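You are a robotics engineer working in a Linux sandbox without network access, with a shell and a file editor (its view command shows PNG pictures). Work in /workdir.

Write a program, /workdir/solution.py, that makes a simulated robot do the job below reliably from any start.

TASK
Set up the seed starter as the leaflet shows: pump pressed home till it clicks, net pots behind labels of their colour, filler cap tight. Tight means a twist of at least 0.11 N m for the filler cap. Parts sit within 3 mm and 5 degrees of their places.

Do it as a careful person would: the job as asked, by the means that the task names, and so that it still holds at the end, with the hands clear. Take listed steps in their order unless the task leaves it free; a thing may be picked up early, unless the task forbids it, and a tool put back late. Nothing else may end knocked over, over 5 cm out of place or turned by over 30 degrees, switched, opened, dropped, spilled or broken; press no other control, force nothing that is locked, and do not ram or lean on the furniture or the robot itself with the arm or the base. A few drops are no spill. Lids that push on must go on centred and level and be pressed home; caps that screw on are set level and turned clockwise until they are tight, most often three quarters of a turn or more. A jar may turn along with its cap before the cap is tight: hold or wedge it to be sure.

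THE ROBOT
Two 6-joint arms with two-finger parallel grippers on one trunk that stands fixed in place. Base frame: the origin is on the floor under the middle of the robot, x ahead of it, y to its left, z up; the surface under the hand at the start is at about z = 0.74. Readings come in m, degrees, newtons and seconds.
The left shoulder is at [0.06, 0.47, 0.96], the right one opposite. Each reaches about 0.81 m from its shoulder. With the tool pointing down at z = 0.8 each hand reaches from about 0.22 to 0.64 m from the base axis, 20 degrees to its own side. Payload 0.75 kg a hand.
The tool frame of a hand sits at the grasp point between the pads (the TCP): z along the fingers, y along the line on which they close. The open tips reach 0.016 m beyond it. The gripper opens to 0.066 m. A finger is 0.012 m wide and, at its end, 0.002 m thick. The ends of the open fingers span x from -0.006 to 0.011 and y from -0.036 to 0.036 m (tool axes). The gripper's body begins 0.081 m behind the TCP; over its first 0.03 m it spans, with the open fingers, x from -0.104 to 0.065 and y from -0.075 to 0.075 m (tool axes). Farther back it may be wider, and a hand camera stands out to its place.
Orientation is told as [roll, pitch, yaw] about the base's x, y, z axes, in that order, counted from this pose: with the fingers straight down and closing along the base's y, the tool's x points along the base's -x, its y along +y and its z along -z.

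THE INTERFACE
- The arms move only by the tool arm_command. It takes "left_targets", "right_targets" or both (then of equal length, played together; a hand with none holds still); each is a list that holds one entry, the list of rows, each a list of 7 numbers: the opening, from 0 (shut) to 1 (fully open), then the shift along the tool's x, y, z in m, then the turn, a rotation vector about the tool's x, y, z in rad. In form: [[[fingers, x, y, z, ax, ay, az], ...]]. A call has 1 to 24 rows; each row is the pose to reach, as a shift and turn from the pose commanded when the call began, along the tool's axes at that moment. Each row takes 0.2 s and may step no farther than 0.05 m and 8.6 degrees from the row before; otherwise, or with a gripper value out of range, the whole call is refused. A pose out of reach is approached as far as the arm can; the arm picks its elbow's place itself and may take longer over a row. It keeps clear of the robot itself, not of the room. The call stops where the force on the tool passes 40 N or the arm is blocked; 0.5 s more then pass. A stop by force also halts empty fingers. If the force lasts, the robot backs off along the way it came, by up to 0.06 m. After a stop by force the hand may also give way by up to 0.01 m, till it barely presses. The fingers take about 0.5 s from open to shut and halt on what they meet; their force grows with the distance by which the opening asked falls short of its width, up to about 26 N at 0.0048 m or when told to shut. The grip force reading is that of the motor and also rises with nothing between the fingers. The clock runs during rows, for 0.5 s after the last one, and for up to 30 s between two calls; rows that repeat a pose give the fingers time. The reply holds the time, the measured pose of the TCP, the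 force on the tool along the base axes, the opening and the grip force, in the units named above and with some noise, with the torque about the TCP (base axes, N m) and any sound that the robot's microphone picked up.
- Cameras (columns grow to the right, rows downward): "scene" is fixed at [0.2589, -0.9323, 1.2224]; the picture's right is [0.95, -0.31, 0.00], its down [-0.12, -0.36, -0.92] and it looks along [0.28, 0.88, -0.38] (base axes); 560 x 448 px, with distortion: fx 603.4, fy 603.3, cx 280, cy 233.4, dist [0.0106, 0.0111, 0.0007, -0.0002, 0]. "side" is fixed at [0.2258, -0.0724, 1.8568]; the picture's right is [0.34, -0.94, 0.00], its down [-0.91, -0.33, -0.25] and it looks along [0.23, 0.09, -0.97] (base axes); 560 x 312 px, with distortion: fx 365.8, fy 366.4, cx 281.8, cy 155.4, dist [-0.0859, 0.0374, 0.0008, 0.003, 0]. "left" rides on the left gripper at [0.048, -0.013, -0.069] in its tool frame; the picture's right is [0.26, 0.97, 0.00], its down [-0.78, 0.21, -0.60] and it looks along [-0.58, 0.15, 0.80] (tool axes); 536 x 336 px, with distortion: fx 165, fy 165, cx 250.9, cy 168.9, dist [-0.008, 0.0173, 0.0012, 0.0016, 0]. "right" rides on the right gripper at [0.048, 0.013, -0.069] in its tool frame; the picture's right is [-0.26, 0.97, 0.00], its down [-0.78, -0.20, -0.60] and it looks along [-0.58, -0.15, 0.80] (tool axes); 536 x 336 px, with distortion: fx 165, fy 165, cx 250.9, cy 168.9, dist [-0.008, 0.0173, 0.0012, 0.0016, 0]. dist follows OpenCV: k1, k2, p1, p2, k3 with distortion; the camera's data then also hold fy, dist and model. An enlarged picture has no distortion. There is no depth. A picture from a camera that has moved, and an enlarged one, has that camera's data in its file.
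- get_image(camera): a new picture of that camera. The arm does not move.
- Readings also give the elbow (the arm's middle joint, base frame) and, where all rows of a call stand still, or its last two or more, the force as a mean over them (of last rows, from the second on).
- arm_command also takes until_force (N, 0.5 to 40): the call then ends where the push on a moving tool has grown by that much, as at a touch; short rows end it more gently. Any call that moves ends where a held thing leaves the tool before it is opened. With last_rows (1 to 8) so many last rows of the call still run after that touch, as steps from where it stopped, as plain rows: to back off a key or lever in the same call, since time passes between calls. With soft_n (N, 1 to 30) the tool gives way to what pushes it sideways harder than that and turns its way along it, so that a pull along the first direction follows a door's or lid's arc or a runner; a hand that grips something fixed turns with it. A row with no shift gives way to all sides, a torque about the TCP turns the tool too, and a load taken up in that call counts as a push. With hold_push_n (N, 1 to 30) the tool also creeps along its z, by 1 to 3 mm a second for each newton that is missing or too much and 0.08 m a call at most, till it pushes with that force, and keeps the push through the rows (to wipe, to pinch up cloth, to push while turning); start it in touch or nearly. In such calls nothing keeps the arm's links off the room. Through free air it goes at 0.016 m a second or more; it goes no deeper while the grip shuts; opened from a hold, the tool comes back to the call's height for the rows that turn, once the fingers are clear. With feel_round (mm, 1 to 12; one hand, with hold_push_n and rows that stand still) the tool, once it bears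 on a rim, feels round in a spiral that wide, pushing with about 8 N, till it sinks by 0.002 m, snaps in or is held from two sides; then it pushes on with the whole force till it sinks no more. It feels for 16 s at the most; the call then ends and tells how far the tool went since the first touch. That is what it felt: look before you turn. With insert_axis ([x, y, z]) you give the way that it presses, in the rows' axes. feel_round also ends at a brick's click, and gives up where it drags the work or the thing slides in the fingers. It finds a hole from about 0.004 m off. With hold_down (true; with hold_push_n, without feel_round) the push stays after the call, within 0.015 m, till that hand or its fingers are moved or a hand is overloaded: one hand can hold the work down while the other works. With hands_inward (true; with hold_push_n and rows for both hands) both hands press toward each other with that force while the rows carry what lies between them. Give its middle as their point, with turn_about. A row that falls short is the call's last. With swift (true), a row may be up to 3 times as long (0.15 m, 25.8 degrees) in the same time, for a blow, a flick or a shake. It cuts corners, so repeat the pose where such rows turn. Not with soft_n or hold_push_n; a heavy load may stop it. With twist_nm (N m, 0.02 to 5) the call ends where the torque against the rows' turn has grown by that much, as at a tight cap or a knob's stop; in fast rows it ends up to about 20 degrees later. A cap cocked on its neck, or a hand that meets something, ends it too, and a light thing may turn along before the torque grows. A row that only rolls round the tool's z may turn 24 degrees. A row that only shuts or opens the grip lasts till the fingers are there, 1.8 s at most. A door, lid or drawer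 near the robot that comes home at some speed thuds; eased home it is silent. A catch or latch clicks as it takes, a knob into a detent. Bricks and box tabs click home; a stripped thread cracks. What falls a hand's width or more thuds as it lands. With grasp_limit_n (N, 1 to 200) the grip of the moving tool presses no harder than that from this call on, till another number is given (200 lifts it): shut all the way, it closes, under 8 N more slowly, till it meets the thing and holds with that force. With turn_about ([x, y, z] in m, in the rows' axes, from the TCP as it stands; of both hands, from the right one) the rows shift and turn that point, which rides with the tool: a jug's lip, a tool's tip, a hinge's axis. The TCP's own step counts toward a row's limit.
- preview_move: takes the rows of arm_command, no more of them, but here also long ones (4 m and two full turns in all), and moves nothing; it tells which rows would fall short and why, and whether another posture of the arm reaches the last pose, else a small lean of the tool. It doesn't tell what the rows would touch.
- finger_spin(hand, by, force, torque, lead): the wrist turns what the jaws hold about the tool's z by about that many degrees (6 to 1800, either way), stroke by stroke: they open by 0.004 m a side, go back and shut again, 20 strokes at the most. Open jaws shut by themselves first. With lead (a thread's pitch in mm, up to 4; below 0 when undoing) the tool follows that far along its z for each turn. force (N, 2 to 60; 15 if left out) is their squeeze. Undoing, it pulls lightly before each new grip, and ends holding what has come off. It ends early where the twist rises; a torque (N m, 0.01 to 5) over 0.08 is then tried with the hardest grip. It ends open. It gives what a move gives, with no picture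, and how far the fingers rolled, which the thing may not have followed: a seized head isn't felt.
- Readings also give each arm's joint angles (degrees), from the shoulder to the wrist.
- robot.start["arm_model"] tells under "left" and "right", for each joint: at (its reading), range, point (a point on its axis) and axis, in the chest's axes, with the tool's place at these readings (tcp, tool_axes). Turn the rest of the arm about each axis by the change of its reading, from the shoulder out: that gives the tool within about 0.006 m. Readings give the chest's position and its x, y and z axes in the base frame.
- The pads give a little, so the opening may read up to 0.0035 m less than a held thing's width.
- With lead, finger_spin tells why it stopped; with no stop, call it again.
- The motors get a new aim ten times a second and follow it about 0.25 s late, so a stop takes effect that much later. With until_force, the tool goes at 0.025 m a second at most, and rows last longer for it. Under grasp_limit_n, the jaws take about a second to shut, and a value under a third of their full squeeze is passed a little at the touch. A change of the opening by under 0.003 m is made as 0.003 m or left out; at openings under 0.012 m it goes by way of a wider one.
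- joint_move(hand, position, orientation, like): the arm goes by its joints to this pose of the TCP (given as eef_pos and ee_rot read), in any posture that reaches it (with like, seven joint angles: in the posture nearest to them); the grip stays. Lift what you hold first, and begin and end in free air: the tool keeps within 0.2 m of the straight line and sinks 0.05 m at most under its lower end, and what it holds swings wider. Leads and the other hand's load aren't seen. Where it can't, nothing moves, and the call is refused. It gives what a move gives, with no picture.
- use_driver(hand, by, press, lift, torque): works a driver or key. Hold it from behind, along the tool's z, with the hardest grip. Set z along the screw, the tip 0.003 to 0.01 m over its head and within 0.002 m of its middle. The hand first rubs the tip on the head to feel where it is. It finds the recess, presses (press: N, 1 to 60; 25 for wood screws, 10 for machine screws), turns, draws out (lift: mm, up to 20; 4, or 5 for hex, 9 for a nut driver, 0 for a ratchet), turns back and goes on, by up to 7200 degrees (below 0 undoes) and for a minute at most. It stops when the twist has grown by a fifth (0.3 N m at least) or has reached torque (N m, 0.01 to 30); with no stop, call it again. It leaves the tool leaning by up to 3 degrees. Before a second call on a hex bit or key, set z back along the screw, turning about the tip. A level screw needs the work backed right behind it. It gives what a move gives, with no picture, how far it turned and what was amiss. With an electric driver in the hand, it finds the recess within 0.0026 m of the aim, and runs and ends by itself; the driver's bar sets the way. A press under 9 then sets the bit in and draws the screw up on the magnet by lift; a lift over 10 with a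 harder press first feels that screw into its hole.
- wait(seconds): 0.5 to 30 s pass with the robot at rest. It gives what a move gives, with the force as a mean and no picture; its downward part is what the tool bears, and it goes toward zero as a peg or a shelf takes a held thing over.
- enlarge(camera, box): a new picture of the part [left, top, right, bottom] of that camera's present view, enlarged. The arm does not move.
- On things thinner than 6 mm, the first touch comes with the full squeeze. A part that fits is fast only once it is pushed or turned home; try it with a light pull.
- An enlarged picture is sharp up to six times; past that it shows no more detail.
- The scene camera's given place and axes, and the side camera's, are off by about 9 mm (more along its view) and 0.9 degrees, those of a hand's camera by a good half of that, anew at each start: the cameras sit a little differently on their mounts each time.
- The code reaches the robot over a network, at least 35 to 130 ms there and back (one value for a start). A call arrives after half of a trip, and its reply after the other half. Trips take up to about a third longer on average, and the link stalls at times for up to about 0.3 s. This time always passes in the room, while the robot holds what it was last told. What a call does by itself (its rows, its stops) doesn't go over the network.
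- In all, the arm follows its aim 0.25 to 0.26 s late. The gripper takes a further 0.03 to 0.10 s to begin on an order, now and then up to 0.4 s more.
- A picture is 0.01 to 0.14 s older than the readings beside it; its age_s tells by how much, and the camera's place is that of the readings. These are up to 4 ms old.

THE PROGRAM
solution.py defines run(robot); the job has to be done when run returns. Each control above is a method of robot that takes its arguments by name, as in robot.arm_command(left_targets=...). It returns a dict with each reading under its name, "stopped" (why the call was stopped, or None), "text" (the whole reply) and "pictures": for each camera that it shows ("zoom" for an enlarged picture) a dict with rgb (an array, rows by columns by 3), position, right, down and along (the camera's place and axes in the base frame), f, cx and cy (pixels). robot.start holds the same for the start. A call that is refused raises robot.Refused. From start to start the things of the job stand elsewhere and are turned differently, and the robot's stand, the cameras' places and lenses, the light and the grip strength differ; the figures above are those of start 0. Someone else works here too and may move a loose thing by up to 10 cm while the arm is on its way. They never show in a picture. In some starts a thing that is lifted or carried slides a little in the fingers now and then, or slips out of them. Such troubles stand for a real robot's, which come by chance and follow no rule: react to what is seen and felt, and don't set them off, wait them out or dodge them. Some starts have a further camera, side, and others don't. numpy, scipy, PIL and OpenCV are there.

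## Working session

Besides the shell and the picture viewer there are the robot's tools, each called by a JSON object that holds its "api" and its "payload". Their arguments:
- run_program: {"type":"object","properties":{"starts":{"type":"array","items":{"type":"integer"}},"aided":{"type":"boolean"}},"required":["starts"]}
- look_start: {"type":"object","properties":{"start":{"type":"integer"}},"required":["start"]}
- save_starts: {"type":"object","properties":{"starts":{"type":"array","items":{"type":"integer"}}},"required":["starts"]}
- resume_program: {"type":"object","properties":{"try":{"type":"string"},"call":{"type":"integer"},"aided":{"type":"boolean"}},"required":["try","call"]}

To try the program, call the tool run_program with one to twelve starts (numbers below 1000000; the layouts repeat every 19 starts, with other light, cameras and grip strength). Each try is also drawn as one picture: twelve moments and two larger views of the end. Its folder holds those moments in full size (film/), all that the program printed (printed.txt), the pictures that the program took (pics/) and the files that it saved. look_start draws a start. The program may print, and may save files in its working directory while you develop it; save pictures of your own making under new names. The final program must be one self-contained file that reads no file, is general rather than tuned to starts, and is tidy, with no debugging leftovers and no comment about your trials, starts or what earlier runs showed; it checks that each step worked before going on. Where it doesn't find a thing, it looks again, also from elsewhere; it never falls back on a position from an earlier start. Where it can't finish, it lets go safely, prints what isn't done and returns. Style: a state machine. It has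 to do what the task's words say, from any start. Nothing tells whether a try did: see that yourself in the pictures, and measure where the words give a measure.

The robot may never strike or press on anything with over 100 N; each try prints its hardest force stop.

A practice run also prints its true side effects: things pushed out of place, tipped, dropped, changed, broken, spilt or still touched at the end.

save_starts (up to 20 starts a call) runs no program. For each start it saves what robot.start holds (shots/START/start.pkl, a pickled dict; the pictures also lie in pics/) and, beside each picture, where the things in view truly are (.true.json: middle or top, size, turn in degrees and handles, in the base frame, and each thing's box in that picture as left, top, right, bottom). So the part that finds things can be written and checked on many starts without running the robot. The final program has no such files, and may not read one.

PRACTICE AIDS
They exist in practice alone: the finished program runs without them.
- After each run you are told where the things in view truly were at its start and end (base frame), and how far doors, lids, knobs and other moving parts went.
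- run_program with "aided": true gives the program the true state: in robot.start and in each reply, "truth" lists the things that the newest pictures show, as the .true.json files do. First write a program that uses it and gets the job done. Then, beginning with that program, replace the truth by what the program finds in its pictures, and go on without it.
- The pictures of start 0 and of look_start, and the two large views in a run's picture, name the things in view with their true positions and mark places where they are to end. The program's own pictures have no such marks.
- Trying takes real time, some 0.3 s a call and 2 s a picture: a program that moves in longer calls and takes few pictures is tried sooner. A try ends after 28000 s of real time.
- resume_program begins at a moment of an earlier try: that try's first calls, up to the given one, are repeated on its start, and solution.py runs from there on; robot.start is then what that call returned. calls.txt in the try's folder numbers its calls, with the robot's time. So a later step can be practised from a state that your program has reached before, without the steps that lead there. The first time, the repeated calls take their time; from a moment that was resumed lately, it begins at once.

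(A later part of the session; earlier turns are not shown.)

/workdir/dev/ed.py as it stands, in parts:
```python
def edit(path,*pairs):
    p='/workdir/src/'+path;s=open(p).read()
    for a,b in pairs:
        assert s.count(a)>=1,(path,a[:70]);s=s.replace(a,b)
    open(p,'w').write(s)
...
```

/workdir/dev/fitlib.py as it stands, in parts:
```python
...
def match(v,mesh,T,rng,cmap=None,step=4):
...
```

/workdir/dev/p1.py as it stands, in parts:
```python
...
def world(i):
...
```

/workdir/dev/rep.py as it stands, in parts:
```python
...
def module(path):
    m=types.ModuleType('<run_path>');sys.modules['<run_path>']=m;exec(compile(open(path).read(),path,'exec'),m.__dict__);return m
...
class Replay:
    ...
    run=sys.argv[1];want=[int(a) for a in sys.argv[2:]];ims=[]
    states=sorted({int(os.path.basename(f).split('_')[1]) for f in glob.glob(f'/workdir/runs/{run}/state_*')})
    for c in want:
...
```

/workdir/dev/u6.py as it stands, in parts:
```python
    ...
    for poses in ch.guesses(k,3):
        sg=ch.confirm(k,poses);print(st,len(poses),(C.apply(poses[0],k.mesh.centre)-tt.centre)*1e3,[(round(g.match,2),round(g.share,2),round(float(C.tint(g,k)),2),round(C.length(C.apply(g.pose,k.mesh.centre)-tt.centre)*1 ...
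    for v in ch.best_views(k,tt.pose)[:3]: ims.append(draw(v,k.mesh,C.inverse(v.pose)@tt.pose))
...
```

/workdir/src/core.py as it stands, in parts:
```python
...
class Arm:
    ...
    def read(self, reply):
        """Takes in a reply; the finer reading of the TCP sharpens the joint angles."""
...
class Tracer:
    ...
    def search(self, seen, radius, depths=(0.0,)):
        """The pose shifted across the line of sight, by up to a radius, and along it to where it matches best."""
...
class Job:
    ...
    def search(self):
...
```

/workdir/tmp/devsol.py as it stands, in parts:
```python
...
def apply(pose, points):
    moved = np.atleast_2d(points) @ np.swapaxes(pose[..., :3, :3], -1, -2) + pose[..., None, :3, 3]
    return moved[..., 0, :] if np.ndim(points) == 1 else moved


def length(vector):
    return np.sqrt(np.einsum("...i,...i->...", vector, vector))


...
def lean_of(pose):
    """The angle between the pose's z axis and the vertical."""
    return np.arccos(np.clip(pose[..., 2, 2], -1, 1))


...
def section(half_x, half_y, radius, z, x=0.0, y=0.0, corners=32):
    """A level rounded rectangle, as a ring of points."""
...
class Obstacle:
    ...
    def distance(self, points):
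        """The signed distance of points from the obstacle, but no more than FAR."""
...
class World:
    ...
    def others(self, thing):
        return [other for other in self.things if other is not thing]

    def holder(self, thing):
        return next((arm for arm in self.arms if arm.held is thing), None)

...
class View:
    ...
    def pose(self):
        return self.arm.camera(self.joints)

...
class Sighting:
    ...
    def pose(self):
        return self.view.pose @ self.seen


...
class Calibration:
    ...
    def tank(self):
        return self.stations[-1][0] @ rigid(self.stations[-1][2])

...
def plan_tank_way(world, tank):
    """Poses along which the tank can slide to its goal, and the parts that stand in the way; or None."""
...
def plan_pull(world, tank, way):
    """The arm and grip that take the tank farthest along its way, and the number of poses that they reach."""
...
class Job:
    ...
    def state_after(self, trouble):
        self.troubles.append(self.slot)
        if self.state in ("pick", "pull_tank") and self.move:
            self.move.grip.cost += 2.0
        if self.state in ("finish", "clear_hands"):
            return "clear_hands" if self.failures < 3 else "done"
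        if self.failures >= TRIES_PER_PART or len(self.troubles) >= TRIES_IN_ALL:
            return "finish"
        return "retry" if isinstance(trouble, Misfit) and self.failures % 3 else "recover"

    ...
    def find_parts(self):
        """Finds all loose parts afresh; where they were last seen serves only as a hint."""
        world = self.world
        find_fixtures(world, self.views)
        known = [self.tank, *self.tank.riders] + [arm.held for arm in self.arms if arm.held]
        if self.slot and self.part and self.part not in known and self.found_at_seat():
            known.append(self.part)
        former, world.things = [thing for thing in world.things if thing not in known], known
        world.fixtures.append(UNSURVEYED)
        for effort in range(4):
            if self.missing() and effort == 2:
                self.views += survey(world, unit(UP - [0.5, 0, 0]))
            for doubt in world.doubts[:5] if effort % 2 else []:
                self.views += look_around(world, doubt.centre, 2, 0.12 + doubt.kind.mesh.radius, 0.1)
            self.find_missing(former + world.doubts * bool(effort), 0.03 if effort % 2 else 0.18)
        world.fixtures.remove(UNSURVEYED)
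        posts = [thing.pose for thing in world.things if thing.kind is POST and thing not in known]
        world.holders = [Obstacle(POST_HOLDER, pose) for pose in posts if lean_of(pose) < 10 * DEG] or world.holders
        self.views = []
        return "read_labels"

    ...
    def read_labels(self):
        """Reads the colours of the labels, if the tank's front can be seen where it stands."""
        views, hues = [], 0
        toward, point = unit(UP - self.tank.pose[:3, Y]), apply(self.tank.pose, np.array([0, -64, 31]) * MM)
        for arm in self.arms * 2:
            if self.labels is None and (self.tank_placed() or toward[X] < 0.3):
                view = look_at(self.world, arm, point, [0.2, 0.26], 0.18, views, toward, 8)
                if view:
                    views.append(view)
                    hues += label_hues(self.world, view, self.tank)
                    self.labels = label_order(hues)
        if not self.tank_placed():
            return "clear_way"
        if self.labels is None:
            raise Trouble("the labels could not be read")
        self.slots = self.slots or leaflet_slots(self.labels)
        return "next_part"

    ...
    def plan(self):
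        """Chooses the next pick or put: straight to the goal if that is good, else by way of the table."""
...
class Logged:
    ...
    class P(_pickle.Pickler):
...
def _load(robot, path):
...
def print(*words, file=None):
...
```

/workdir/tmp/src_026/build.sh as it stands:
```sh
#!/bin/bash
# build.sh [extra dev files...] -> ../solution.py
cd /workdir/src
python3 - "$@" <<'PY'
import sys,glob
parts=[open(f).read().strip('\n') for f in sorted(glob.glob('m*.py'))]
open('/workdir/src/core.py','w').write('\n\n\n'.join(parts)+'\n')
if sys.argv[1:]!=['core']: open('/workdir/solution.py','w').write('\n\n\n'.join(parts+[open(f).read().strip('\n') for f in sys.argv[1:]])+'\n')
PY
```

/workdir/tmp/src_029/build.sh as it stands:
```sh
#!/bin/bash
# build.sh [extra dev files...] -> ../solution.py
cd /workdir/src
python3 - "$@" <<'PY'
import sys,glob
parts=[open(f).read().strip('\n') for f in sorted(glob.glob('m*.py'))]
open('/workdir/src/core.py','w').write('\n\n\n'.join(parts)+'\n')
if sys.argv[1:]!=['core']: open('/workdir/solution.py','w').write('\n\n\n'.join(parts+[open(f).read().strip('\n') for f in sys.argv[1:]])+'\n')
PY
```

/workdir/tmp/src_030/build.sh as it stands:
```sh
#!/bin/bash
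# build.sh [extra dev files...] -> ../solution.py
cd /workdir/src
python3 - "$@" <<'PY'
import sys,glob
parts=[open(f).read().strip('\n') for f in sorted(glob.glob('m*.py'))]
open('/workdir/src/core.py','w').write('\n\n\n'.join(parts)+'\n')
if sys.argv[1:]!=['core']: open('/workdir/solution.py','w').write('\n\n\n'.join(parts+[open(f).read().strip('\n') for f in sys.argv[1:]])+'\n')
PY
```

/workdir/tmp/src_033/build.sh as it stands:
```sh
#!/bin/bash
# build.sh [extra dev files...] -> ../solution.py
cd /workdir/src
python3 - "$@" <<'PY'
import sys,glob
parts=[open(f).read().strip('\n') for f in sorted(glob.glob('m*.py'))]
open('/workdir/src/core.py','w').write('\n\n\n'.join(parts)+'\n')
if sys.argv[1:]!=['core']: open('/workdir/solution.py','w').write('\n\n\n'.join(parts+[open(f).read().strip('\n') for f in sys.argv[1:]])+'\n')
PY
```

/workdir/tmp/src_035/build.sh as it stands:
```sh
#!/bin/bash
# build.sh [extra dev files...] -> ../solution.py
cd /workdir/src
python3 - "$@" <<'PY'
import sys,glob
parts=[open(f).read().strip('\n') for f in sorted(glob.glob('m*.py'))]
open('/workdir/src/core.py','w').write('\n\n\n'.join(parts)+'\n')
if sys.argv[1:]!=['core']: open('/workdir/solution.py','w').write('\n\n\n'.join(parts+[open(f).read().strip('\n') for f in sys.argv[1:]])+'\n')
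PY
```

```bash
cd /workdir; sed -n 102,175p src/m5_world.py; grep -n "holders" src/m*.py; for r in runs/0{22,23,24,27,28,29,32,34}_start*; do n=${r##*start}; echo -n "$((n%19)):$(basename $r) "; done; echo; grep -n "def withdraw" -A3 src/mb_handling.py; cat dev/ed.py
```

```text
    def obstacles(self, ignore=()):
        limbs = [limb for arm in self.arms if arm not in ignore
                 for limb in (Obstacle(HAND_SOLIDS, arm.hand()), Obstacle([rod(45, 0, 300)], arm.forearm()))]
        return [obstacle for obstacle in self.fixtures + self.holders + self.things + limbs if obstacle not in ignore]

    def rooms(self, arm, joints, opening=None, ignore=()):
        """Per obstacle and set of joints, the distance from the arm; with its load, unless an opening is given."""
        own = [finger_points(max(arm.width, arm.opening) if opening is None else opening), BODY_POINTS]
        if arm.held and opening is None:
            own.append(apply(arm.hold, arm.held.kind.points))
        forearm = apply(arm.forearm(joints), np.outer([0.2, 0.25, 0.3], UP))
        points = np.concatenate([forearm, apply(arm.hand(joints), np.vstack(own))], -2)
        swell = np.zeros(points.shape[-2])
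        swell[:3], swell[3 + len(own[0]):][:len(BODY_POINTS)] = FOREARM_RADIUS, BODY_SWELL
        distances = [obstacle.distance(points) for obstacle in self.obstacles((*ignore, arm, arm.held))]
        return np.array([np.where(distance < FAR, distance - swell, FAR).min(-1) for distance in distances])

    def room(self, arm, joints, opening=None, ignore=()):
        return self.rooms(arm, joints, opening, ignore).min(0)

    def route(self, arm, goal, margin=22 * MM):
        """Joint angles that lead to the goal, with the shoulder raised as far as the way needs; or None."""
        best, best_room = None, -np.inf
        for lift in np.array([0, 4, 8, 13, 19, 26, 35]) * DEG:
            ends = [arm.joints, goal]
            raised = [end - np.eye(6)[1] * np.clip(end[1] - JOINTS_LOW[1], 0, lift) for end in ends]
            path = joint_path(arm, [ends[0], *raised, ends[1]])
            room = self.room(arm, path)
            along = np.r_[0, np.cumsum(length(np.diff(arm.hand(path)[:, :3, 3], axis=0)))]
            needed = np.minimum(margin, np.minimum(room[0] + 0.15 * along, room[-1] + 0.15 * (along[-1] - along)))
            spare = (room - needed).min()
            if spare > -3 * MM:
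                return path[1:]
            if spare > best_room and room.min() > min(6 * MM, room[0] - MM, room[-1] - MM):
                best, best_room = path[1:], spare
        return best

    def travel(self, arm, goal):
        """Takes the arm through free air to the given joint angles."""
        arm.regain_aim()
        path = self.route(arm, goal)
        if path is None:
            raise Trouble(f"no free way for the {arm.side} arm")
        arm.bias = np.zeros(6)
        if arm.follow(path, rest=1):
            raise Trouble(f"the {arm.side} arm was stopped on its way: {arm.reply['stopped']}")


def settle(kind, pose, ground, angles):
    """The part lowered onto the ground, and tipped by those of the angles that bring its weight lowest."""
    weight, turns = apply(pose, kind.points.mean(0)), grid([0], [0], [0], angles, angles, [0])
    poses = shift(weight) @ rigid(turns) @ shift(-weight) @ pose
    points = apply(poses, kind.mesh.vertices if len(turns) == 1 else kind.points)
    rises = (ground(points) - points[..., Z]).max(1)
    best = np.argmin(rises + 0.002 * length(turns))
    return shift(rises[best] * UP) @ poses[best]


def cell_values(values, points):
    """What a map over all cells, or over every so many of them, holds under points."""
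    cells = np.round((points - CELLS[0, 0])[..., :2] / CELL * len(values) / len(CELLS)).astype(int)
    return values[tuple(np.moveaxis(cells.clip(0, np.subtract(values.shape, 1)), -1, 0))]


def joint_path(arm, corners):
    """Joint angles along straight lines between corners, a row apart; slower downward, where a hit would be hard."""
    path = [corners[0]]
    for start, end in zip(corners, corners[1:]):
        hands = arm.hand(np.linspace(start, end, 9))
        steps = pose_change(hands[:-1], hands[1:])
        rows = np.max([length(steps[:, :3]) / (28 * MM if arm.held else 36 * MM), -steps[:, Z] / (15 * MM),
                       length(steps[:, 3:]) / (7.5 * DEG)])
        path += list(np.linspace(start, end, int(np.ceil(8 * rows - 1e-6)) + 1)[1:])
    return np.array(path + [corners[-1]] * (len(path) == 1))
src/m5_world.py:60:        self.things, self.holders, self.doubts, self.misses = [], [], [], []
src/m5_world.py:105:        return [obstacle for obstacle in self.fixtures + self.holders + self.things + limbs if obstacle not in ignore]
src/mc_job.py:144:        world.holders = [Obstacle(POST_HOLDER, pose) for pose in posts if lean_of(pose) < 10 * DEG] or world.holders
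3:022_start41 5:022_start43 6:022_start44 10:022_start48 12:022_start50 13:022_start51 16:022_start54 17:022_start55 0:023_start57 1:023_start58 2:023_start59 4:023_start61 9:023_start66 11:023_start68 14:023_start71 15:023_start72 18:024_start75 0:024_start76 3:024_start79 4:024_start80 6:024_start82 7:024_start83 14:024_start90 15:024_start91 3:027_start136 0:027_start152 1:027_start153 5:027_start157 9:027_start161 10:027_start162 13:027_start165 16:027_start168 2:028_start173 3:028_start174 8:028_start179 9:028_start180 11:028_start182 12:028_start183 13:028_start184 17:028_start188 0:029_start190 1:029_start191 4:029_start194 5:029_start195 6:029_start196 7:029_start197 10:029_start200 14:029_start204 13:032_start165 0:032_start190 1:032_start191 4:032_start194 6:032_start196 10:032_start200 14:032_start204 12:032_start221 6:034_start234 
53:def withdraw(world, arm):
54-    """Gets a hand clear after a failed step: upward with what it holds, or backward with open fingers."""
55-    if arm.held and abs(arm.width - arm.grasp.width) > 8 * MM:
56-        world.things.remove(arm.held)
def edit(path,*pairs):
    p='/workdir/src/'+path;s=open(p).read()
    for a,b in pairs:
        assert s.count(a)>=1,(path,a[:70]);s=s.replace(a,b)
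    open(p,'w').write(s)
def between(path,start,end,new):
    p='/workdir/src/'+path;s=open(p).read();a=s.index(start);b=s.index(end,a+1) if end else len(s)
    open(p,'w').write(s[:a]+new+s[b:])
```

```bash
cd /workdir
cd dev; python3 - <<'E'
from ed import edit
edit('mc_job.py',("if thing not in known], known\n","if thing not in known], list(known)\n"))
E
cd ..; dev/go.sh '' '' >/dev/null; cp solution.py tmp/devsol.py; cp tmp/solution_035.py solution.py
cat > dev/holder.py <<'E'
import rep,sys,glob,os,numpy as np,time
for run in sys.argv[1:]:
    states=sorted((int(os.path.basename(f).split('_')[1]),os.path.basename(f).split('_',2)[2][:-4]) for f in glob.glob(f'/workdir/runs/{run}/state_*'))
    S=rep.module('/workdir/tmp/devsol.py');r=rep.Replay(run);S._say=lambda *w:None;holder=None;out=[]
    for c,st in states:
        if st not in('clear_way','pull_tank','plan'): continue
        res=[]
        for h in (0,1):
            job=S._load(r,f'/workdir/runs/{run}/state_{c}_{st}.pkl');w=job.world
            posts=[t.pose for t in w.things if t.kind is S.POST and t not in job.tank.riders and not w.holder(t) and S.lean_of(t.pose)<.17]
            if holder is None and posts: holder=S.Obstacle(S.POST_HOLDER,posts[0])
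            if holder is None: break
            w.holders=[holder]*h
            if st=='plan' and not(job.part.kind in(S.POST,S.HOOD) or S.length((job.part.centre-holder.pose[:3,3])[:2])<.11): break
            try:
                if st=='clear_way':
                    p=S.plan_tank_way(w,job.tank);res.append(None if p is None else (tuple((p[0][20,:2,3]*1000).round()),[b.kind.name for b in p[1]]))
                elif st=='pull_tank':
                    p=S.plan_pull(w,job.tank,job.tank_way);res.append(None if p is None else (round(p[0].cost,0),p[1]))
                else:
                    job.plan();m=job.move;res.append((job.part.kind.name,round(m.cost,0),tuple((m.pose[:2,3]*100).round())))
            except S.Trouble as e: res.append(str(e))
        if len(res)==2 and res[0]!=res[1]: out.append(f'   {c} {st} {res[0]} -> {res[1]}'.replace('np.float64',''))
    print(run,int(run.split('start')[1])%19,None if holder is None else holder.pose[:3,3],*out,sep='\n' if 0 else ' ',flush=True)
E
cd dev; (time ./L holder.py 029_start190 029_start191 028_start173 028_start174 029_start194 029_start195 029_start196 029_start197 028_start179 028_start180 > ../tmp/h1.txt 2>&1) 2>&1 | grep real & ./L holder.py 029_start200 028_start182 028_start183 028_start184 029_start204 023_start72 027_start168 028_start188 024_start75 > ../tmp/h2.txt 2>&1; wait; cat ../tmp/h1.txt ../tmp/h2.txt | sed 's/    /\n    /g'; cat L
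```

```text
real	1m48.805s
029_start190 0 [ 0.53 -0.22  0.75]
029_start191 1 [ 0.53 -0.12  0.75]
028_start173 2 [ 0.53 -0.16  0.75]
028_start174 3 [ 0.52 -0.22  0.75]
    101 clear_way (((459.0), (-56.0)), ['deck', 'dome', 'dome']) -> (((459.0), (-34.0)), ['deck', 'dome', 'dome'])
    122 clear_way (((459.0), (-56.0)), ['dome', 'dome']) -> (((459.0), (-34.0)), ['dome', 'dome'])
    143 clear_way (((459.0), (-56.0)), ['dome']) -> (((459.0), (-34.0)), ['dome'])
    163 clear_way (((459.0), (-56.0)), []) -> (((459.0), (-34.0)), [])
029_start194 4 [ 0.52 -0.16  0.75]
    738 plan ('lamp hood', (11.0), ((46.0), (-32.0))) -> ('lamp hood', (11.0), ((46.0), (-34.0)))
029_start195 5 [ 0.53 -0.22  0.75]
029_start196 6 [ 0.52 -0.13  0.75]
    99 clear_way (((444.0), (26.0)), ['deck', 'dome', 'dome']) -> (((444.0), (56.0)), ['deck', 'dome', 'dome'])
    119 clear_way (((444.0), (26.0)), ['dome', 'dome']) -> (((444.0), (56.0)), ['dome', 'dome'])
    201 clear_way (((445.0), (26.0)), ['dome', 'dome']) -> (((445.0), (56.0)), ['dome', 'dome'])
    224 clear_way (((445.0), (26.0)), ['dome']) -> (((445.0), (56.0)), ['dome'])
    247 clear_way (((445.0), (26.0)), []) -> (((445.0), (56.0)), [])
029_start197 7 [ 0.53 -0.22  0.75]
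028_start179 8 [ 0.52 -0.22  0.75]
    97 clear_way (((442.0), (-61.0)), ['deck', 'dome']) -> (((442.0), (-38.0)), ['deck', 'dome'])
    117 clear_way (((442.0), (-61.0)), ['dome']) -> (((442.0), (-38.0)), ['dome'])
    139 clear_way (((442.0), (-61.0)), []) -> (((442.0), (-38.0)), [])
028_start180 9 [ 0.52 -0.22  0.75]
029_start200 10 [ 0.52 -0.17  0.75]
028_start182 11 [ 0.53 -0.22  0.75]
    725 plan ('lamp hood', (15.0), ((54.0), (-32.0))) -> ('lamp hood', (15.0), ((56.0), (-40.0)))
    741 plan ('lamp hood', (23.0), ((54.0), (-32.0))) -> ('lamp hood', (22.0), ((54.0), (-32.0)))
028_start183 12 [ 0.52 -0.22  0.75]
    761 plan ('lamp hood', (14.0), ((68.0), (-30.0))) -> ('lamp hood', (15.0), ((68.0), (-30.0)))
    772 plan ('lamp hood', (12.0), ((42.0), (-30.0))) -> ('lamp hood', (13.0), ((36.0), (-26.0)))
028_start184 13 [ 0.53 -0.22  0.75]
    785 plan ('lamp hood', (15.0), ((54.0), (-32.0))) -> ('lamp hood', (15.0), ((56.0), (-40.0)))
029_start204 14 [ 0.57 -0.17  0.75]
023_start72 15 [ 0.52 -0.12  0.75]
    105 clear_way (((444.0), (28.0)), ['deck', 'dome', 'dome']) -> (((444.0), (58.0)), ['deck', 'dome', 'dome'])
    125 clear_way (((444.0), (28.0)), ['dome', 'dome']) -> (((444.0), (58.0)), ['dome', 'dome'])
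    148 clear_way (((444.0), (28.0)), ['dome']) -> (((444.0), (58.0)), ['dome'])
    168 clear_way (((444.0), (28.0)), []) -> (((444.0), (58.0)), [])
027_start168 16 [ 0.53 -0.12  0.75]
    114 clear_way (((458.0), (34.0)), ['deck', 'dome', 'dome']) -> (((458.0), (64.0)), ['deck', 'dome', 'dome'])
    135 clear_way (((458.0), (34.0)), ['dome', 'dome']) -> (((458.0), (64.0)), ['dome', 'dome'])
    157 clear_way (((458.0), (34.0)), ['dome']) -> (((458.0), (64.0)), ['dome'])
    175 clear_way (((458.0), (34.0)), []) -> (((458.0), (64.0)), [])
028_start188 17 [ 0.52 -0.23  0.75]
    97 clear_way (((465.0), (-64.0)), ['deck']) -> (((465.0), (-27.0)), ['deck', 'pump'])
    120 clear_way (((465.0), (-64.0)), []) -> (((465.0), (-27.0)), ['pump'])
024_start75 18 [ 0.53 -0.22  0.75]
#!/bin/bash
export OMP_NUM_THREADS=1 OPENBLAS_NUM_THREADS=1; ulimit -v 1900000; exec timeout ${T:-500} python3 "$@"
```

```bash
cd /workdir; cat > dev/holder2.py <<'E'
import rep,sys,glob,os,numpy as np,time
for run in sys.argv[1:]:
    states=sorted((int(os.path.basename(f).split('_')[1]),os.path.basename(f).split('_',2)[2][:-4]) for f in glob.glob(f'/workdir/runs/{run}/state_*'))
    S=rep.module('/workdir/tmp/devsol.py');r=rep.Replay(run);S._say=lambda *w:None
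    c=[c for c,st in states if st=='pull_tank'][0]
    for h in (0,1):
        job=S._load(r,f'/workdir/runs/{run}/state_{c}_pull_tank.pkl');w=job.world
        holder=S.Obstacle(S.POST_HOLDER,[t.pose for t in w.things if t.kind is S.POST][0]);w.holders=[holder]*h
        way,bl=S.plan_tank_way(w,job.tank);P=S.apply(way,S.section(125,64,10,10))
        d={('holder' if o is holder else o.kind.name):round(o.distance(P).min()*1000) for o in [holder]+w.others(job.tank) if o.distance(P).min()<.04}
        p=S.plan_pull(w,job.tank,way)
        print(run,int(run.split('start')[1])%19,h,d,'start',round(holder.distance(P[0]).min()*1000),'pull',p and (p[0].arm.side,round(p[0].cost,1),int(p[1])),'pulls',sum(st=='pull_tank' for c,st in states))
E
cd dev; ./L holder2.py 028_start174 029_start196 028_start179 023_start72 027_start168 028_start188
```

```text
028_start174 3 0 {'holder': 12, 'pump': 24, 'lamp post': 21} start 28 pull ('right', np.float64(4.5), 41) pulls 1
028_start174 3 1 {'holder': 20, 'orange net pot': 31, 'pump': 27, 'lamp post': 31} start 28 pull ('right', np.float64(4.5), 41) pulls 1
029_start196 6 0 {'holder': 9, 'lamp post': 20} start 35 pull ('left', np.float64(2.6), 41) pulls 1
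029_start196 6 1 {'holder': 35, 'orange net pot': 34} start 35 pull ('left', np.float64(2.5), 41) pulls 1
028_start179 8 0 {'holder': 13, 'pump': 24, 'lamp post': 22} start 16 pull ('right', np.float64(1.7), 41) pulls 1
028_start179 8 1 {'holder': 16, 'orange net pot': 32, 'pump': 20, 'lamp post': 25} start 16 pull ('right', np.float64(1.7), 41) pulls 1
023_start72 15 0 {'holder': 8, 'lamp post': 18} start 34 pull ('left', np.float64(2.3), 41) pulls 1
023_start72 15 1 {'holder': 34, 'orange net pot': 36, 'pump': 29, 'peat cone': 36} start 34 pull ('left', np.float64(2.3), 41) pulls 1
027_start168 16 0 {'holder': 7, 'orange net pot': 39, 'lamp post': 18} start 47 pull ('left', np.float64(2.5), 41) pulls 1
027_start168 16 1 {'holder': 37, 'deck': 40, 'orange net pot': 27, 'pump': 25} start 47 pull ('left', np.float64(2.4), 41) pulls 1
028_start188 17 0 {'holder': 10, 'pump': 27, 'lamp post': 21} start 41 pull ('right', np.float64(3.1), 41) pulls 1
028_start188 17 1 {'orange net pot': 20, 'pump': 6, 'peat cone': 32} start 41 pull ('right', np.float64(3.1), 41) pulls 1
```

```bash
cd /workdir; python3 - <<'E'
import glob,re,collections,numpy as np
D=collections.defaultdict(list)
for f in sorted(glob.glob('runs/0[23][2-9]_start*/trace.txt')):
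    if not re.search(r'0(27|28|29|34)_',f): continue
    L=open(f).read().split('\n')
    for i,l in enumerate(L):
        m=re.match(r'#\d+ t\d+ fit (.*?) *$',l)
        if m and 'tank' in L[i+1]:
            g=re.search(r'm(-?[\d.]+) s([\d.]+) t[\d.]+ \[(.*?)\] \[(.*?)\]',L[i+1]);d=np.array(g[3].split(),float);r=np.array(g[4].split(),float)
            bad='TROUBLE' in L[i+2]
            D[m[1].split()[-1]].append((float(g[1]),float(g[2])))
            if bad or float(g[1])<.66: print(f.split('/')[1],m[1],g[1],g[2],d,r,'BAD' if bad else '')
for k,v in D.items(): v=np.array(v);print(k,len(v),np.percentile(v[:,0],[0,10,50]).round(2),np.percentile(v[:,1],[0,10,50]).round(2))
E
```

```text
027_start152 green net pot 0.79 0.30 [ 2.7  0.8 -3. ] [ 0.  -0.2 -0. ] BAD
027_start162 lamp post 0.18 0.14 [ 1.5 -0.3 -0.3] [0.  0.  0.1] BAD
028_start180 green net pot 0.92 0.29 [ 2.   0.8 -1.8] [ 0.4 -0.4  0. ] BAD
pump 23 [0.91 0.92 0.94] [0.25 0.4  0.5 ]
deck 23 [0.76 0.84 0.89] [0.08 0.1  0.21]
pot 71 [0.7  0.86 0.9 ] [0.07 0.21 0.25]
cone 74 [0.71 0.85 0.91] [0.09 0.18 0.26]
dome 71 [0.83 0.86 0.9 ] [0.12 0.14 0.22]
cap 23 [0.78 0.83 0.88] [0.15 0.17 0.22]
post 26 [0.18 0.8  0.88] [0.14 0.15 0.17]
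hood 23 [0.69 0.71 0.8 ] [0.06 0.07 0.11]
```

```bash
cd /workdir; cat src/m4_arm.py src/m6_views.py
```

```text
# ------------------------------------------------------------------------------ the arms

LINKS = [(Z, (0, 0, 0)), (Y, (0, 0, 0)), (Y, (0.05955, 0, 0.3)), (Z, (0, 0, 0.3)), (Y, (0, 0, 0)), (Z, (0, 0, 0))]
UPPER_ARM, UPPER_ARM_BEND, FOREARM, WRIST_TO_TCP = np.hypot(0.05955, 0.3), np.arctan2(0.05955, 0.3), 0.3, 0.1997
LINK_MASSES = [(1, 0.8, (0.02, 0, 0.2)), (2, 0.75, (0, 0, 0.17)), (4, 0.15, (0, 0, 0.04)), (5, 0.65, (-0.005, 0, 0.1))]
JOINTS_LOW = np.array([-110, -60, 29, -115, 14, -171]) * DEG
JOINTS_HIGH = np.array([110, 67, 155, 115, 122, 171]) * DEG
TOOL_DOWN = about(Y, np.pi)
TCP_TO_TIPS = shift(np.array([3.2, 0, 16.3]) * MM)
WIDE_OPEN = 66 * MM
# How far each joint gives per N m, and the half width of its friction band, bare and per N m.
GIVE = np.array([0.62, 0.16, 0.2, 0.83, 0.68, 2.5]) * DEG
FRICTION = np.array([0.26, 0.28, 0.1, 0.1, 0.1, 0.3]) * DEG
FRICTION_PER_LOAD = np.array([0.03, 0.058, 0.085, 0.1, 0.05, 0.0]) * DEG
ROW_SHIFT, ROW_TURN, ROWS_PER_CALL = 0.045, 8.2 * DEG, 21


def link_frames(joints):
    """The frames of the six joints and of the TCP, from the shoulder."""
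    frames = [np.eye(4)]
    for index, (axis, offset) in enumerate(LINKS):
        frames.append(frames[-1] @ shift(offset) @ about(axis, joints[..., index]))
    return frames[1:] + [frames[-1] @ shift(UP * WRIST_TO_TCP)]


def joints_for(tcp):
    """The joint angles that put the TCP at a pose from the shoulder, with elbow up and wrist bent down."""
    wrist = tcp[..., :3, 3] - WRIST_TO_TCP * tcp[..., :3, Z]
    reach = length(wrist)
    slope = np.arctan2(length(wrist[..., :2]), wrist[..., Z])
    upper, fore = (np.arccos(np.clip((near ** 2 + reach ** 2 - far ** 2) / (2 * near * reach), -1, 1))
                   for near, far in ((UPPER_ARM, FOREARM), (FOREARM, UPPER_ARM)))
    waist = np.arctan2(wrist[..., Y], wrist[..., X])
    hand = about(Y, -slope - fore) @ about(Z, -waist) @ tcp
    return np.stack([waist, slope - upper - UPPER_ARM_BEND, upper + fore + UPPER_ARM_BEND,
                     np.arctan2(hand[..., 1, 2], hand[..., 0, 2]), lean_of(hand),
                     np.arctan2(hand[..., 2, 1], -hand[..., 2, 0])], -1)


def strain(joints):
    """A cost that grows toward the ends of the joints' ranges and is infinite beyond them."""
    room = np.minimum(joints - JOINTS_LOW, JOINTS_HIGH - joints)
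    cost = 3 * np.exp(-np.maximum(room, 0) / (np.array([8, 5, 9, 20, 9, 12]) * DEG)).sum(-1)
    return np.where((room > 0).all(-1), cost, np.inf)


def jacobian(joints, offset=TCP_TO_TIPS):
    """How a point of the hand shifts and turns, in base axes, per joint."""
    frames = link_frames(joints)
    point = (frames[-1] @ offset)[..., :3, 3]
    axes = [frame[..., :3, axis] for frame, (axis, _) in zip(frames, LINKS)]
    return np.stack([np.concatenate([np.cross(axis, point - frame[..., :3, 3]), axis], -1)
                     for axis, frame in zip(axes, frames)], -1)


def weight_torques(joints):
    frames = link_frames(joints)
    torques = np.zeros(joints.shape)
    for link, mass, centre in LINK_MASSES:
        place = apply(frames[link], np.array(centre))
        for index in range(1, link + 1):
            moment = np.cross(place - frames[index][..., :3, 3], -9.81 * mass * UP)
            torques[..., index] += (moment * frames[index][..., :3, LINKS[index][0]]).sum(-1)
    return torques


class Arm:
    """One arm: its calibrated kinematics, and commands that allow for its give and friction.

    Poses of the hand are those of the point between the fingertips. `errors` holds what the
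    calibration finds: six joint offsets, the camera's misplacement and the shoulder's.
    """

    def __init__(self, robot, side):
        self.robot, self.side = robot, side
        self.signs = np.array([-1, 1, 1, -1, 1, -1]) if side == "left" else np.ones(6)
        self.shoulder = shift(np.add(robot.start["chest position"], robot.start["arm_model"][side]["point"][1]))
        self.errors, self.colour_cast = np.zeros(15), np.zeros(2)
        self.opening = WIDE_OPEN
        self.held, self.grasp = None, None
        self.bias, self.sounds = np.zeros(6), ""
        self.read(robot.start)
        picture = robot.start["pictures"][side]
        self.nominal_mount = inverse(self.hand()) @ camera_pose(picture)
        self.lens = np.array(picture["rgb"].shape[1::-1]), picture["f"], np.array([picture["cx"], picture["cy"]])
        self.lose_aim()

    def read(self, reply):
        """Takes in a reply; the finer reading of the TCP sharpens the joint angles."""
        self.reply, self.restless = reply, True
        self.sounds += str(reply.get("heard", ""))
        self.width = reply[self.side + "_gripper_width"]
        joints = np.delete(reply[self.side + "_joint angles"], 2) * DEG * self.signs
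        roll, pitch, yaw = np.array(reply[self.side + "_ee_rot"]) * DEG
        self.tcp = (shift(reply[self.side + "_eef_pos"]) @ about(Z, yaw) @ about(Y, pitch) @ about(X, roll)
                    @ TOOL_DOWN)
        weights = np.repeat([6.0, 0.85], 3)
        slopes = jacobian(joints, np.eye(4)) * weights[:, None]
        miss = pose_change(self.shoulder @ link_frames(joints)[-1], self.tcp) * weights
        self.joints = joints + np.linalg.solve(slopes.T @ slopes + np.eye(6), slopes.T @ miss)
        if self.held:
            self.held.pose = self.hand() @ self.hold

    @property
    def hold(self):
        """The pose, in the hand's frame, of the part that it holds."""
        return inverse(self.grasp.pose)

    def base(self, errors=None):
        return shift((self.errors if errors is None else errors)[..., 12:]) @ self.shoulder

    def hand(self, joints=None, errors=None):
        joints = self.joints if joints is None else joints
        errors = self.errors if errors is None else errors
        return self.base(errors) @ link_frames(joints + errors[..., :6])[-1] @ TCP_TO_TIPS

    def forearm(self, joints=None):
        return self.base() @ link_frames(self.joints if joints is None else joints)[2]

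    def mount(self, errors=None):
        return self.nominal_mount @ rigid((self.errors if errors is None else errors)[..., 6:12])

    def camera(self, joints=None):
        return self.hand(joints) @ self.mount()

    def solve(self, hand):
        return joints_for(inverse(self.base()) @ hand @ inverse(TCP_TO_TIPS)) - self.errors[:6]

    def lead(self, joints, way, push=np.zeros(6)):
        """How far the command must lead joints that move that way, for the hand to exert a push."""
        weight = 9.81 * self.held.kind.mass if self.held else 0.0
        effort = np.einsum("...i,...ij->...j", push + np.r_[weight * UP, 0, 0, 0], jacobian(joints))
        effort -= weight_torques(joints)
        return GIVE * effort + way * (FRICTION + FRICTION_PER_LOAD * np.abs(effort))

    def lose_aim(self):
        """After a stop the robot's commanded pose is known only roughly."""
        self.aim, self.aim_known = self.tcp, False

    def regain_aim(self):
        """A joint move on the spot makes the commanded pose known again; only in free air."""
        if self.aim_known:
            return
        aim = self.shoulder @ link_frames(self.joints + self.lead(self.joints, 0))[-1]
        angles = Rotation.from_matrix((aim @ TOOL_DOWN)[:3, :3]).as_euler("xyz", degrees=True)
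        try:
            self.read(self.robot.joint_move(hand=self.side, position=aim[:3, 3].tolist(), orientation=angles.tolist(),
                                            like=list(self.reply[self.side + "_joint angles"])))
        except self.robot.Refused:
            return
        self.aim, self.aim_known, self.bias = aim, not self.reply["stopped"], np.zeros(6)

    def send(self, aims, **options):
        """Plays commanded TCP poses, one per row, and tells why the robot stopped early, if it did."""
        rows = []
        for aim in aims:
            last = rows[-1] if rows else self.aim
            step = motion_of(inverse(last) @ aim)
            parts = int(max(length(step[:3]) / ROW_SHIFT, length(step[3:]) / ROW_TURN)) + 1
            rows += [last @ rigid(step * (part + 1) / parts) for part in range(parts)]
        for first in range(0, len(rows), ROWS_PER_CALL):
            call = np.array(rows[first:first + ROWS_PER_CALL])
            targets = [[self.opening / WIDE_OPEN, *row] for row in motion_of(inverse(self.aim) @ call).tolist()]
            self.read(self.robot.arm_command(**{self.side + "_targets": [targets]}, **options))
            self.aim = call[-1]
            if self.reply["stopped"]:
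                self.lose_aim()
                return self.reply["stopped"]
        return None

    def follow(self, path, push=np.zeros(6), rest=0, **options):
        """Moves through joint angles, one set per row, and rests for some rows at the last."""
        path = np.atleast_2d(path)
        way = np.clip(np.diff(np.vstack([self.joints, path]), axis=0) * min(len(path), 4) / (0.15 * DEG), -1, 1)
        aims = self.shoulder @ link_frames(path + self.bias + self.lead(path, way, push))[-1]
        return self.send([*aims] + [aims[-1]] * rest, **options)

    def line(self, hand, step):
        """Joint angles along the straight way to a pose of the hand, no more than a step apart."""
        start = self.hand()
        change = motion_of(inverse(start) @ hand)
        rows = int(max(length(change[:3]) / step, length(change[3:]) / ROW_TURN / 0.9)) + 1
        return self.solve(start @ rigid(np.arange(1, rows + 1)[:, None] / rows * change))

    def go(self, hand, step=0.02, **options):
        return self.follow(self.line(hand, step), **options)

    def settle(self, hand, within=0.8 * MM, point=np.zeros(3), tries=4):
        """Corrects the pose in free air until a point of the hand lies that near its place."""
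        target = self.solve(hand)
        for _ in range(tries):
            miss = apply(hand, point) - apply(self.hand(), point)
            if length(miss * [1, 1, 0.6]) < within and np.abs(target - self.joints).max() < 1.2 * DEG:
                break
            self.bias = np.clip(self.bias + 0.5 * (target - self.joints), -DEG, DEG)
            if self.follow(target):
                break

    def relax(self):
        """Brings the command to where the hand is, so that it does not spring when the fingers open."""
        self.bias = np.zeros(6)
        self.follow(self.joints)

    def grip(self, opening, squeeze=None):
        self.opening = float(np.clip(opening, 0, WIDE_OPEN))
        self.send([self.aim], **({"grasp_limit_n": squeeze} if squeeze else {}))

    @property
    def twist(self):
        """The torque with which the hand turns clockwise about the vertical, friction included."""
        return self.reply[self.side + "_ft_torque"][Z]

    def heard(self, sound):
        return sound in self.sounds

    def pause(self, seconds=0.5):
        self.read(self.robot.wait(seconds=seconds))
        self.restless = False


def pose_change(start, end):
    """The shift and turn from one pose to another, in base axes."""
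    return np.concatenate([end[..., :3, 3] - start[..., :3, 3], motion_of(end @ inverse(start))[..., 3:]], -1)


def camera_pose(picture):
    left, _, right = np.linalg.svd(np.c_[picture["right"], picture["down"], picture["along"]])
    pose = shift(picture["position"])
    pose[:3, :3] = left @ right
    return pose
# ------------------------------------------------------------------------------ pictures

GAZE = np.arctan(0.56)
HUE_GAIN = 3.0
# Each colour's log(red / green) and log(blue / green) under white light, and how far they scatter.
COLOURS = {"mat": (-0.19, -0.21, 0.04), "wood": (0.17, -0.31, 0.04), "pale": (0.0, -0.01, 0.085),
           "brown": (0.17, -0.13, 0.04), "blue": (-0.48, 0.56, 0.17), "green": (-0.69, -0.76, 0.2),
           "purple": (0.44, 0.79, 0.2), "orange": (0.55, -0.95, 0.22)}


class View:
    """An enlarged picture from a hand camera, with the arm's state when it was taken."""

    def __init__(self, arm, picture):
        self.arm, self.joints, self.width = arm, arm.joints, arm.width
        self.load = [(arm.held.kind.mesh, inverse(arm.mount()) @ arm.hold)] if arm.held else []
        self.rgb, self.focal = picture["rgb"], picture["f"]
        self.centre = np.array([picture["cx"], picture["cy"]]) - 0.5
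        self.fields = {}

    @property
    def pose(self):
        return self.arm.camera(self.joints)

    def pixels(self, seen):
        """Where points of the camera's frame fall in the picture."""
        return seen[..., :2] / np.maximum(seen[..., 2:], 5 * MM) * self.focal + self.centre

    def homography(self, height):
        """The map from the cells over the table, at a height, to the picture."""
        camera = inverse(self.pose)
        plane = np.c_[camera[:3, Y] * CELL, camera[:3, X] * CELL, apply(camera, CELLS[0, 0] + height * UP)]
        return np.array([[self.focal, 0, self.centre[0]], [0, self.focal, self.centre[1]], [0, 0, 1]]) @ plane

    def paint(self, mask, mesh, seen, value):
        """Fills in the silhouette of a mesh whose pose in the camera's frame is given."""
        quads = apply(seen, mesh.quads[mesh.facing(inverse(seen)[:3, 3])])
        for quad in np.clip(self.pixels(quads[quads[..., Z].max(1) > 5 * MM]), -9000, 9000):
            cv2.fillConvexPoly(mask, np.round(quad).astype(np.int32), value)
        return mask

    def blurred(self, blur):
        return cv2.GaussianBlur(self.rgb.astype(np.float32), (0, 0), blur)

    @cached_property
    def image(self):
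        return self.blurred(0.8)

    @cached_property
    def clear(self):
        """1 where the picture is not covered by the fingers, else 0."""
        mask = np.zeros(self.rgb.shape[:2], np.uint8)
        mask[3:-3, 3:-3] = 1
        self.paint(mask, finger_mesh(self.width, 1.3), inverse(self.arm.mount()), 0)
        return cv2.erode(mask, np.ones((3, 3))).astype(np.float32)

    def chroma(self):
        level = np.log(self.blurred(1.3) + 4)
        return level[..., ::2] - level[..., 1:2]

    @cached_property
    def colours(self):
        """The index of each pixel's colour."""
        red, blue = np.moveaxis(self.chroma() - np.float32(self.arm.colour_cast), -1, 0)
        return np.argmin([((red - r) ** 2 + (blue - b) ** 2) / (2 * scatter ** 2) + np.float32(2 * np.log(scatter))
                          for r, b, scatter in COLOURS.values()], 0).astype(np.uint8)

    def shows(self, names):
        return np.float32([name in names for name in COLOURS])[self.colours]

    def structure(self, blur):
        """The products xx, yy and xy of the picture's slopes."""
        image = self.blurred(blur)
        across, down = (emphasised(cv2.Sobel(image, cv2.CV_32F, *way) / 8, image) for way in ((1, 0), (0, 1)))
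        return [np.einsum("ijk,ijk->ij", a, b) for a, b in ((across, across), (down, down), (across, down))]

    @cached_property
    def faint(self):
        """The slope of an edge that just stands out from the picture's grain."""
        xx, yy, _ = self.structure(0.8)
        return float(np.sqrt(8 * np.percentile((xx + yy)[::3, ::3], 35) + 1))

    def orientation(self, blur):
        """The way of the edges at each pixel, as a vector of twice their angle that is shorter for faint ones."""
        blur = 0.8 * 1.5 ** max(0, round(np.log(blur / 0.8) / np.log(1.5)))
        if blur not in self.fields:
            xx, yy, xy = self.structure(blur)
            self.fields = {blur: np.dstack([xx - yy, 2 * xy]) / (xx + yy + (0.8 * self.faint / blur) ** 2)[..., None]}
        return self.fields[blur]


def emphasised(change, colour):
    """A change of colour with its change of hue made larger, as shadows and shading leave the hue alone."""
    way = unit(colour + 8)
    return HUE_GAIN * change + (1 - HUE_GAIN) * np.einsum("...k,...k->...", change, way)[..., None] * way


def sample(image, pixels):
    """The image's values at an array of pixels with two leading axes."""
    return cv2.remap(image, pixels.astype(np.float32), None, cv2.INTER_LINEAR)


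def colour_cast(views):
    """The shift of chroma that best brings the two commonest colours, mat and wood, to their own."""
    chroma = np.vstack([view.chroma()[::4, ::4][view.clear[::4, ::4] > 0] for view in views])
    counts = cv2.GaussianBlur(np.histogram2d(*chroma.T, 200, [(-1, 1)] * 2)[0], (0, 0), 2)
    casts = grid(*[np.arange(-40, 41)] * 2)
    mat, wood = (counts[tuple((casts + np.round(np.multiply(COLOURS[name][:2], 100)).astype(int) + 100).T)]
                 for name in ("mat", "wood"))
    return (casts[np.argmax(mat * wood)] + 0.5) / 100


def snap(arm, point, field):
    """A picture around a point, high enough to show a field of that size there."""
    if arm.restless:
        arm.pause()
    size, focal, centre = arm.lens
    seen = apply(inverse(arm.camera()), point)
    depth = max(seen[Z], 0.02)
    half = size / 2 * np.clip(field * focal / depth / size[1], 1 / 6, 0.75)
    middle = np.clip(seen[:2] / depth * focal + centre, half, size - half)
    box = np.round(np.r_[middle - half, middle + half]).astype(int).tolist()
    return View(arm, arm.robot.enlarge(camera=arm.side, box=box)["pictures"]["zoom"])


def viewpoints(arm, point, distances):
    """Joint angles from which the camera has a point clear of the fingers, and the ways from it to the camera."""
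    distance, bearing, slant, roll = grid(distances, full_turn(16), np.array([8, 20, 32, 44, 56]) * DEG,
                                          full_turn(16)).T
    frames = shift(point) @ about(Z, bearing) @ about(Y, slant) @ about(Z, roll) @ shift(np.outer(distance, UP))
    joints = arm.solve(frames @ about(X, np.pi - GAZE) @ inverse(arm.mount()))
    usable = strain(joints) < 3
    return joints[usable], frames[usable, :3, Z]


def visit(world, arm, joints, cost, margin=25 * MM):
    """Moves to the cheapest of the given postures that has room and a way to it; tells whether there was one."""
    batches = np.array_split(joints[np.argsort(cost)], len(joints) // 24 + 1) if len(joints) else []
    for goal in islice((goal for batch in batches for goal in batch[world.room(arm, batch) > margin][:3]), 30):
        if world.route(arm, goal) is not None:
            world.travel(arm, goal)
            return True
    return False


def journey(arm, joints):
    """A cost for the length of the way to each posture."""
    return length((joints - arm.joints) * [1.5, 1.5, 1, 0.6, 0.6, 0.4])
```

```bash
cd /workdir; dev/go.sh '' '' >/dev/null; cd dev; (time ./L smoke.py a 029_start196) 2>&1 | tail -12; cd ..; src/build.sh; diff solution.py tmp/solution_035.py; awk 'length>120' solution.py | wc -l; cp solution.py tmp/solution_036.py; rm -rf tmp/src_036; cp -r src tmp/src_036; df -h /workdir | tail -1
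```

```text
196 903 next_part lamp hood was recover now finish
029_start196 168 states 114s

real	1m55.126s
user	1m54.342s
sys	0m0.687s
2213c2213
<         former, world.things = [thing for thing in world.things if thing not in known], list(known)
---
>         former, world.things = [thing for thing in world.things if thing not in known], known
0
/dev/vda        252G   19G   63G  23% /
```

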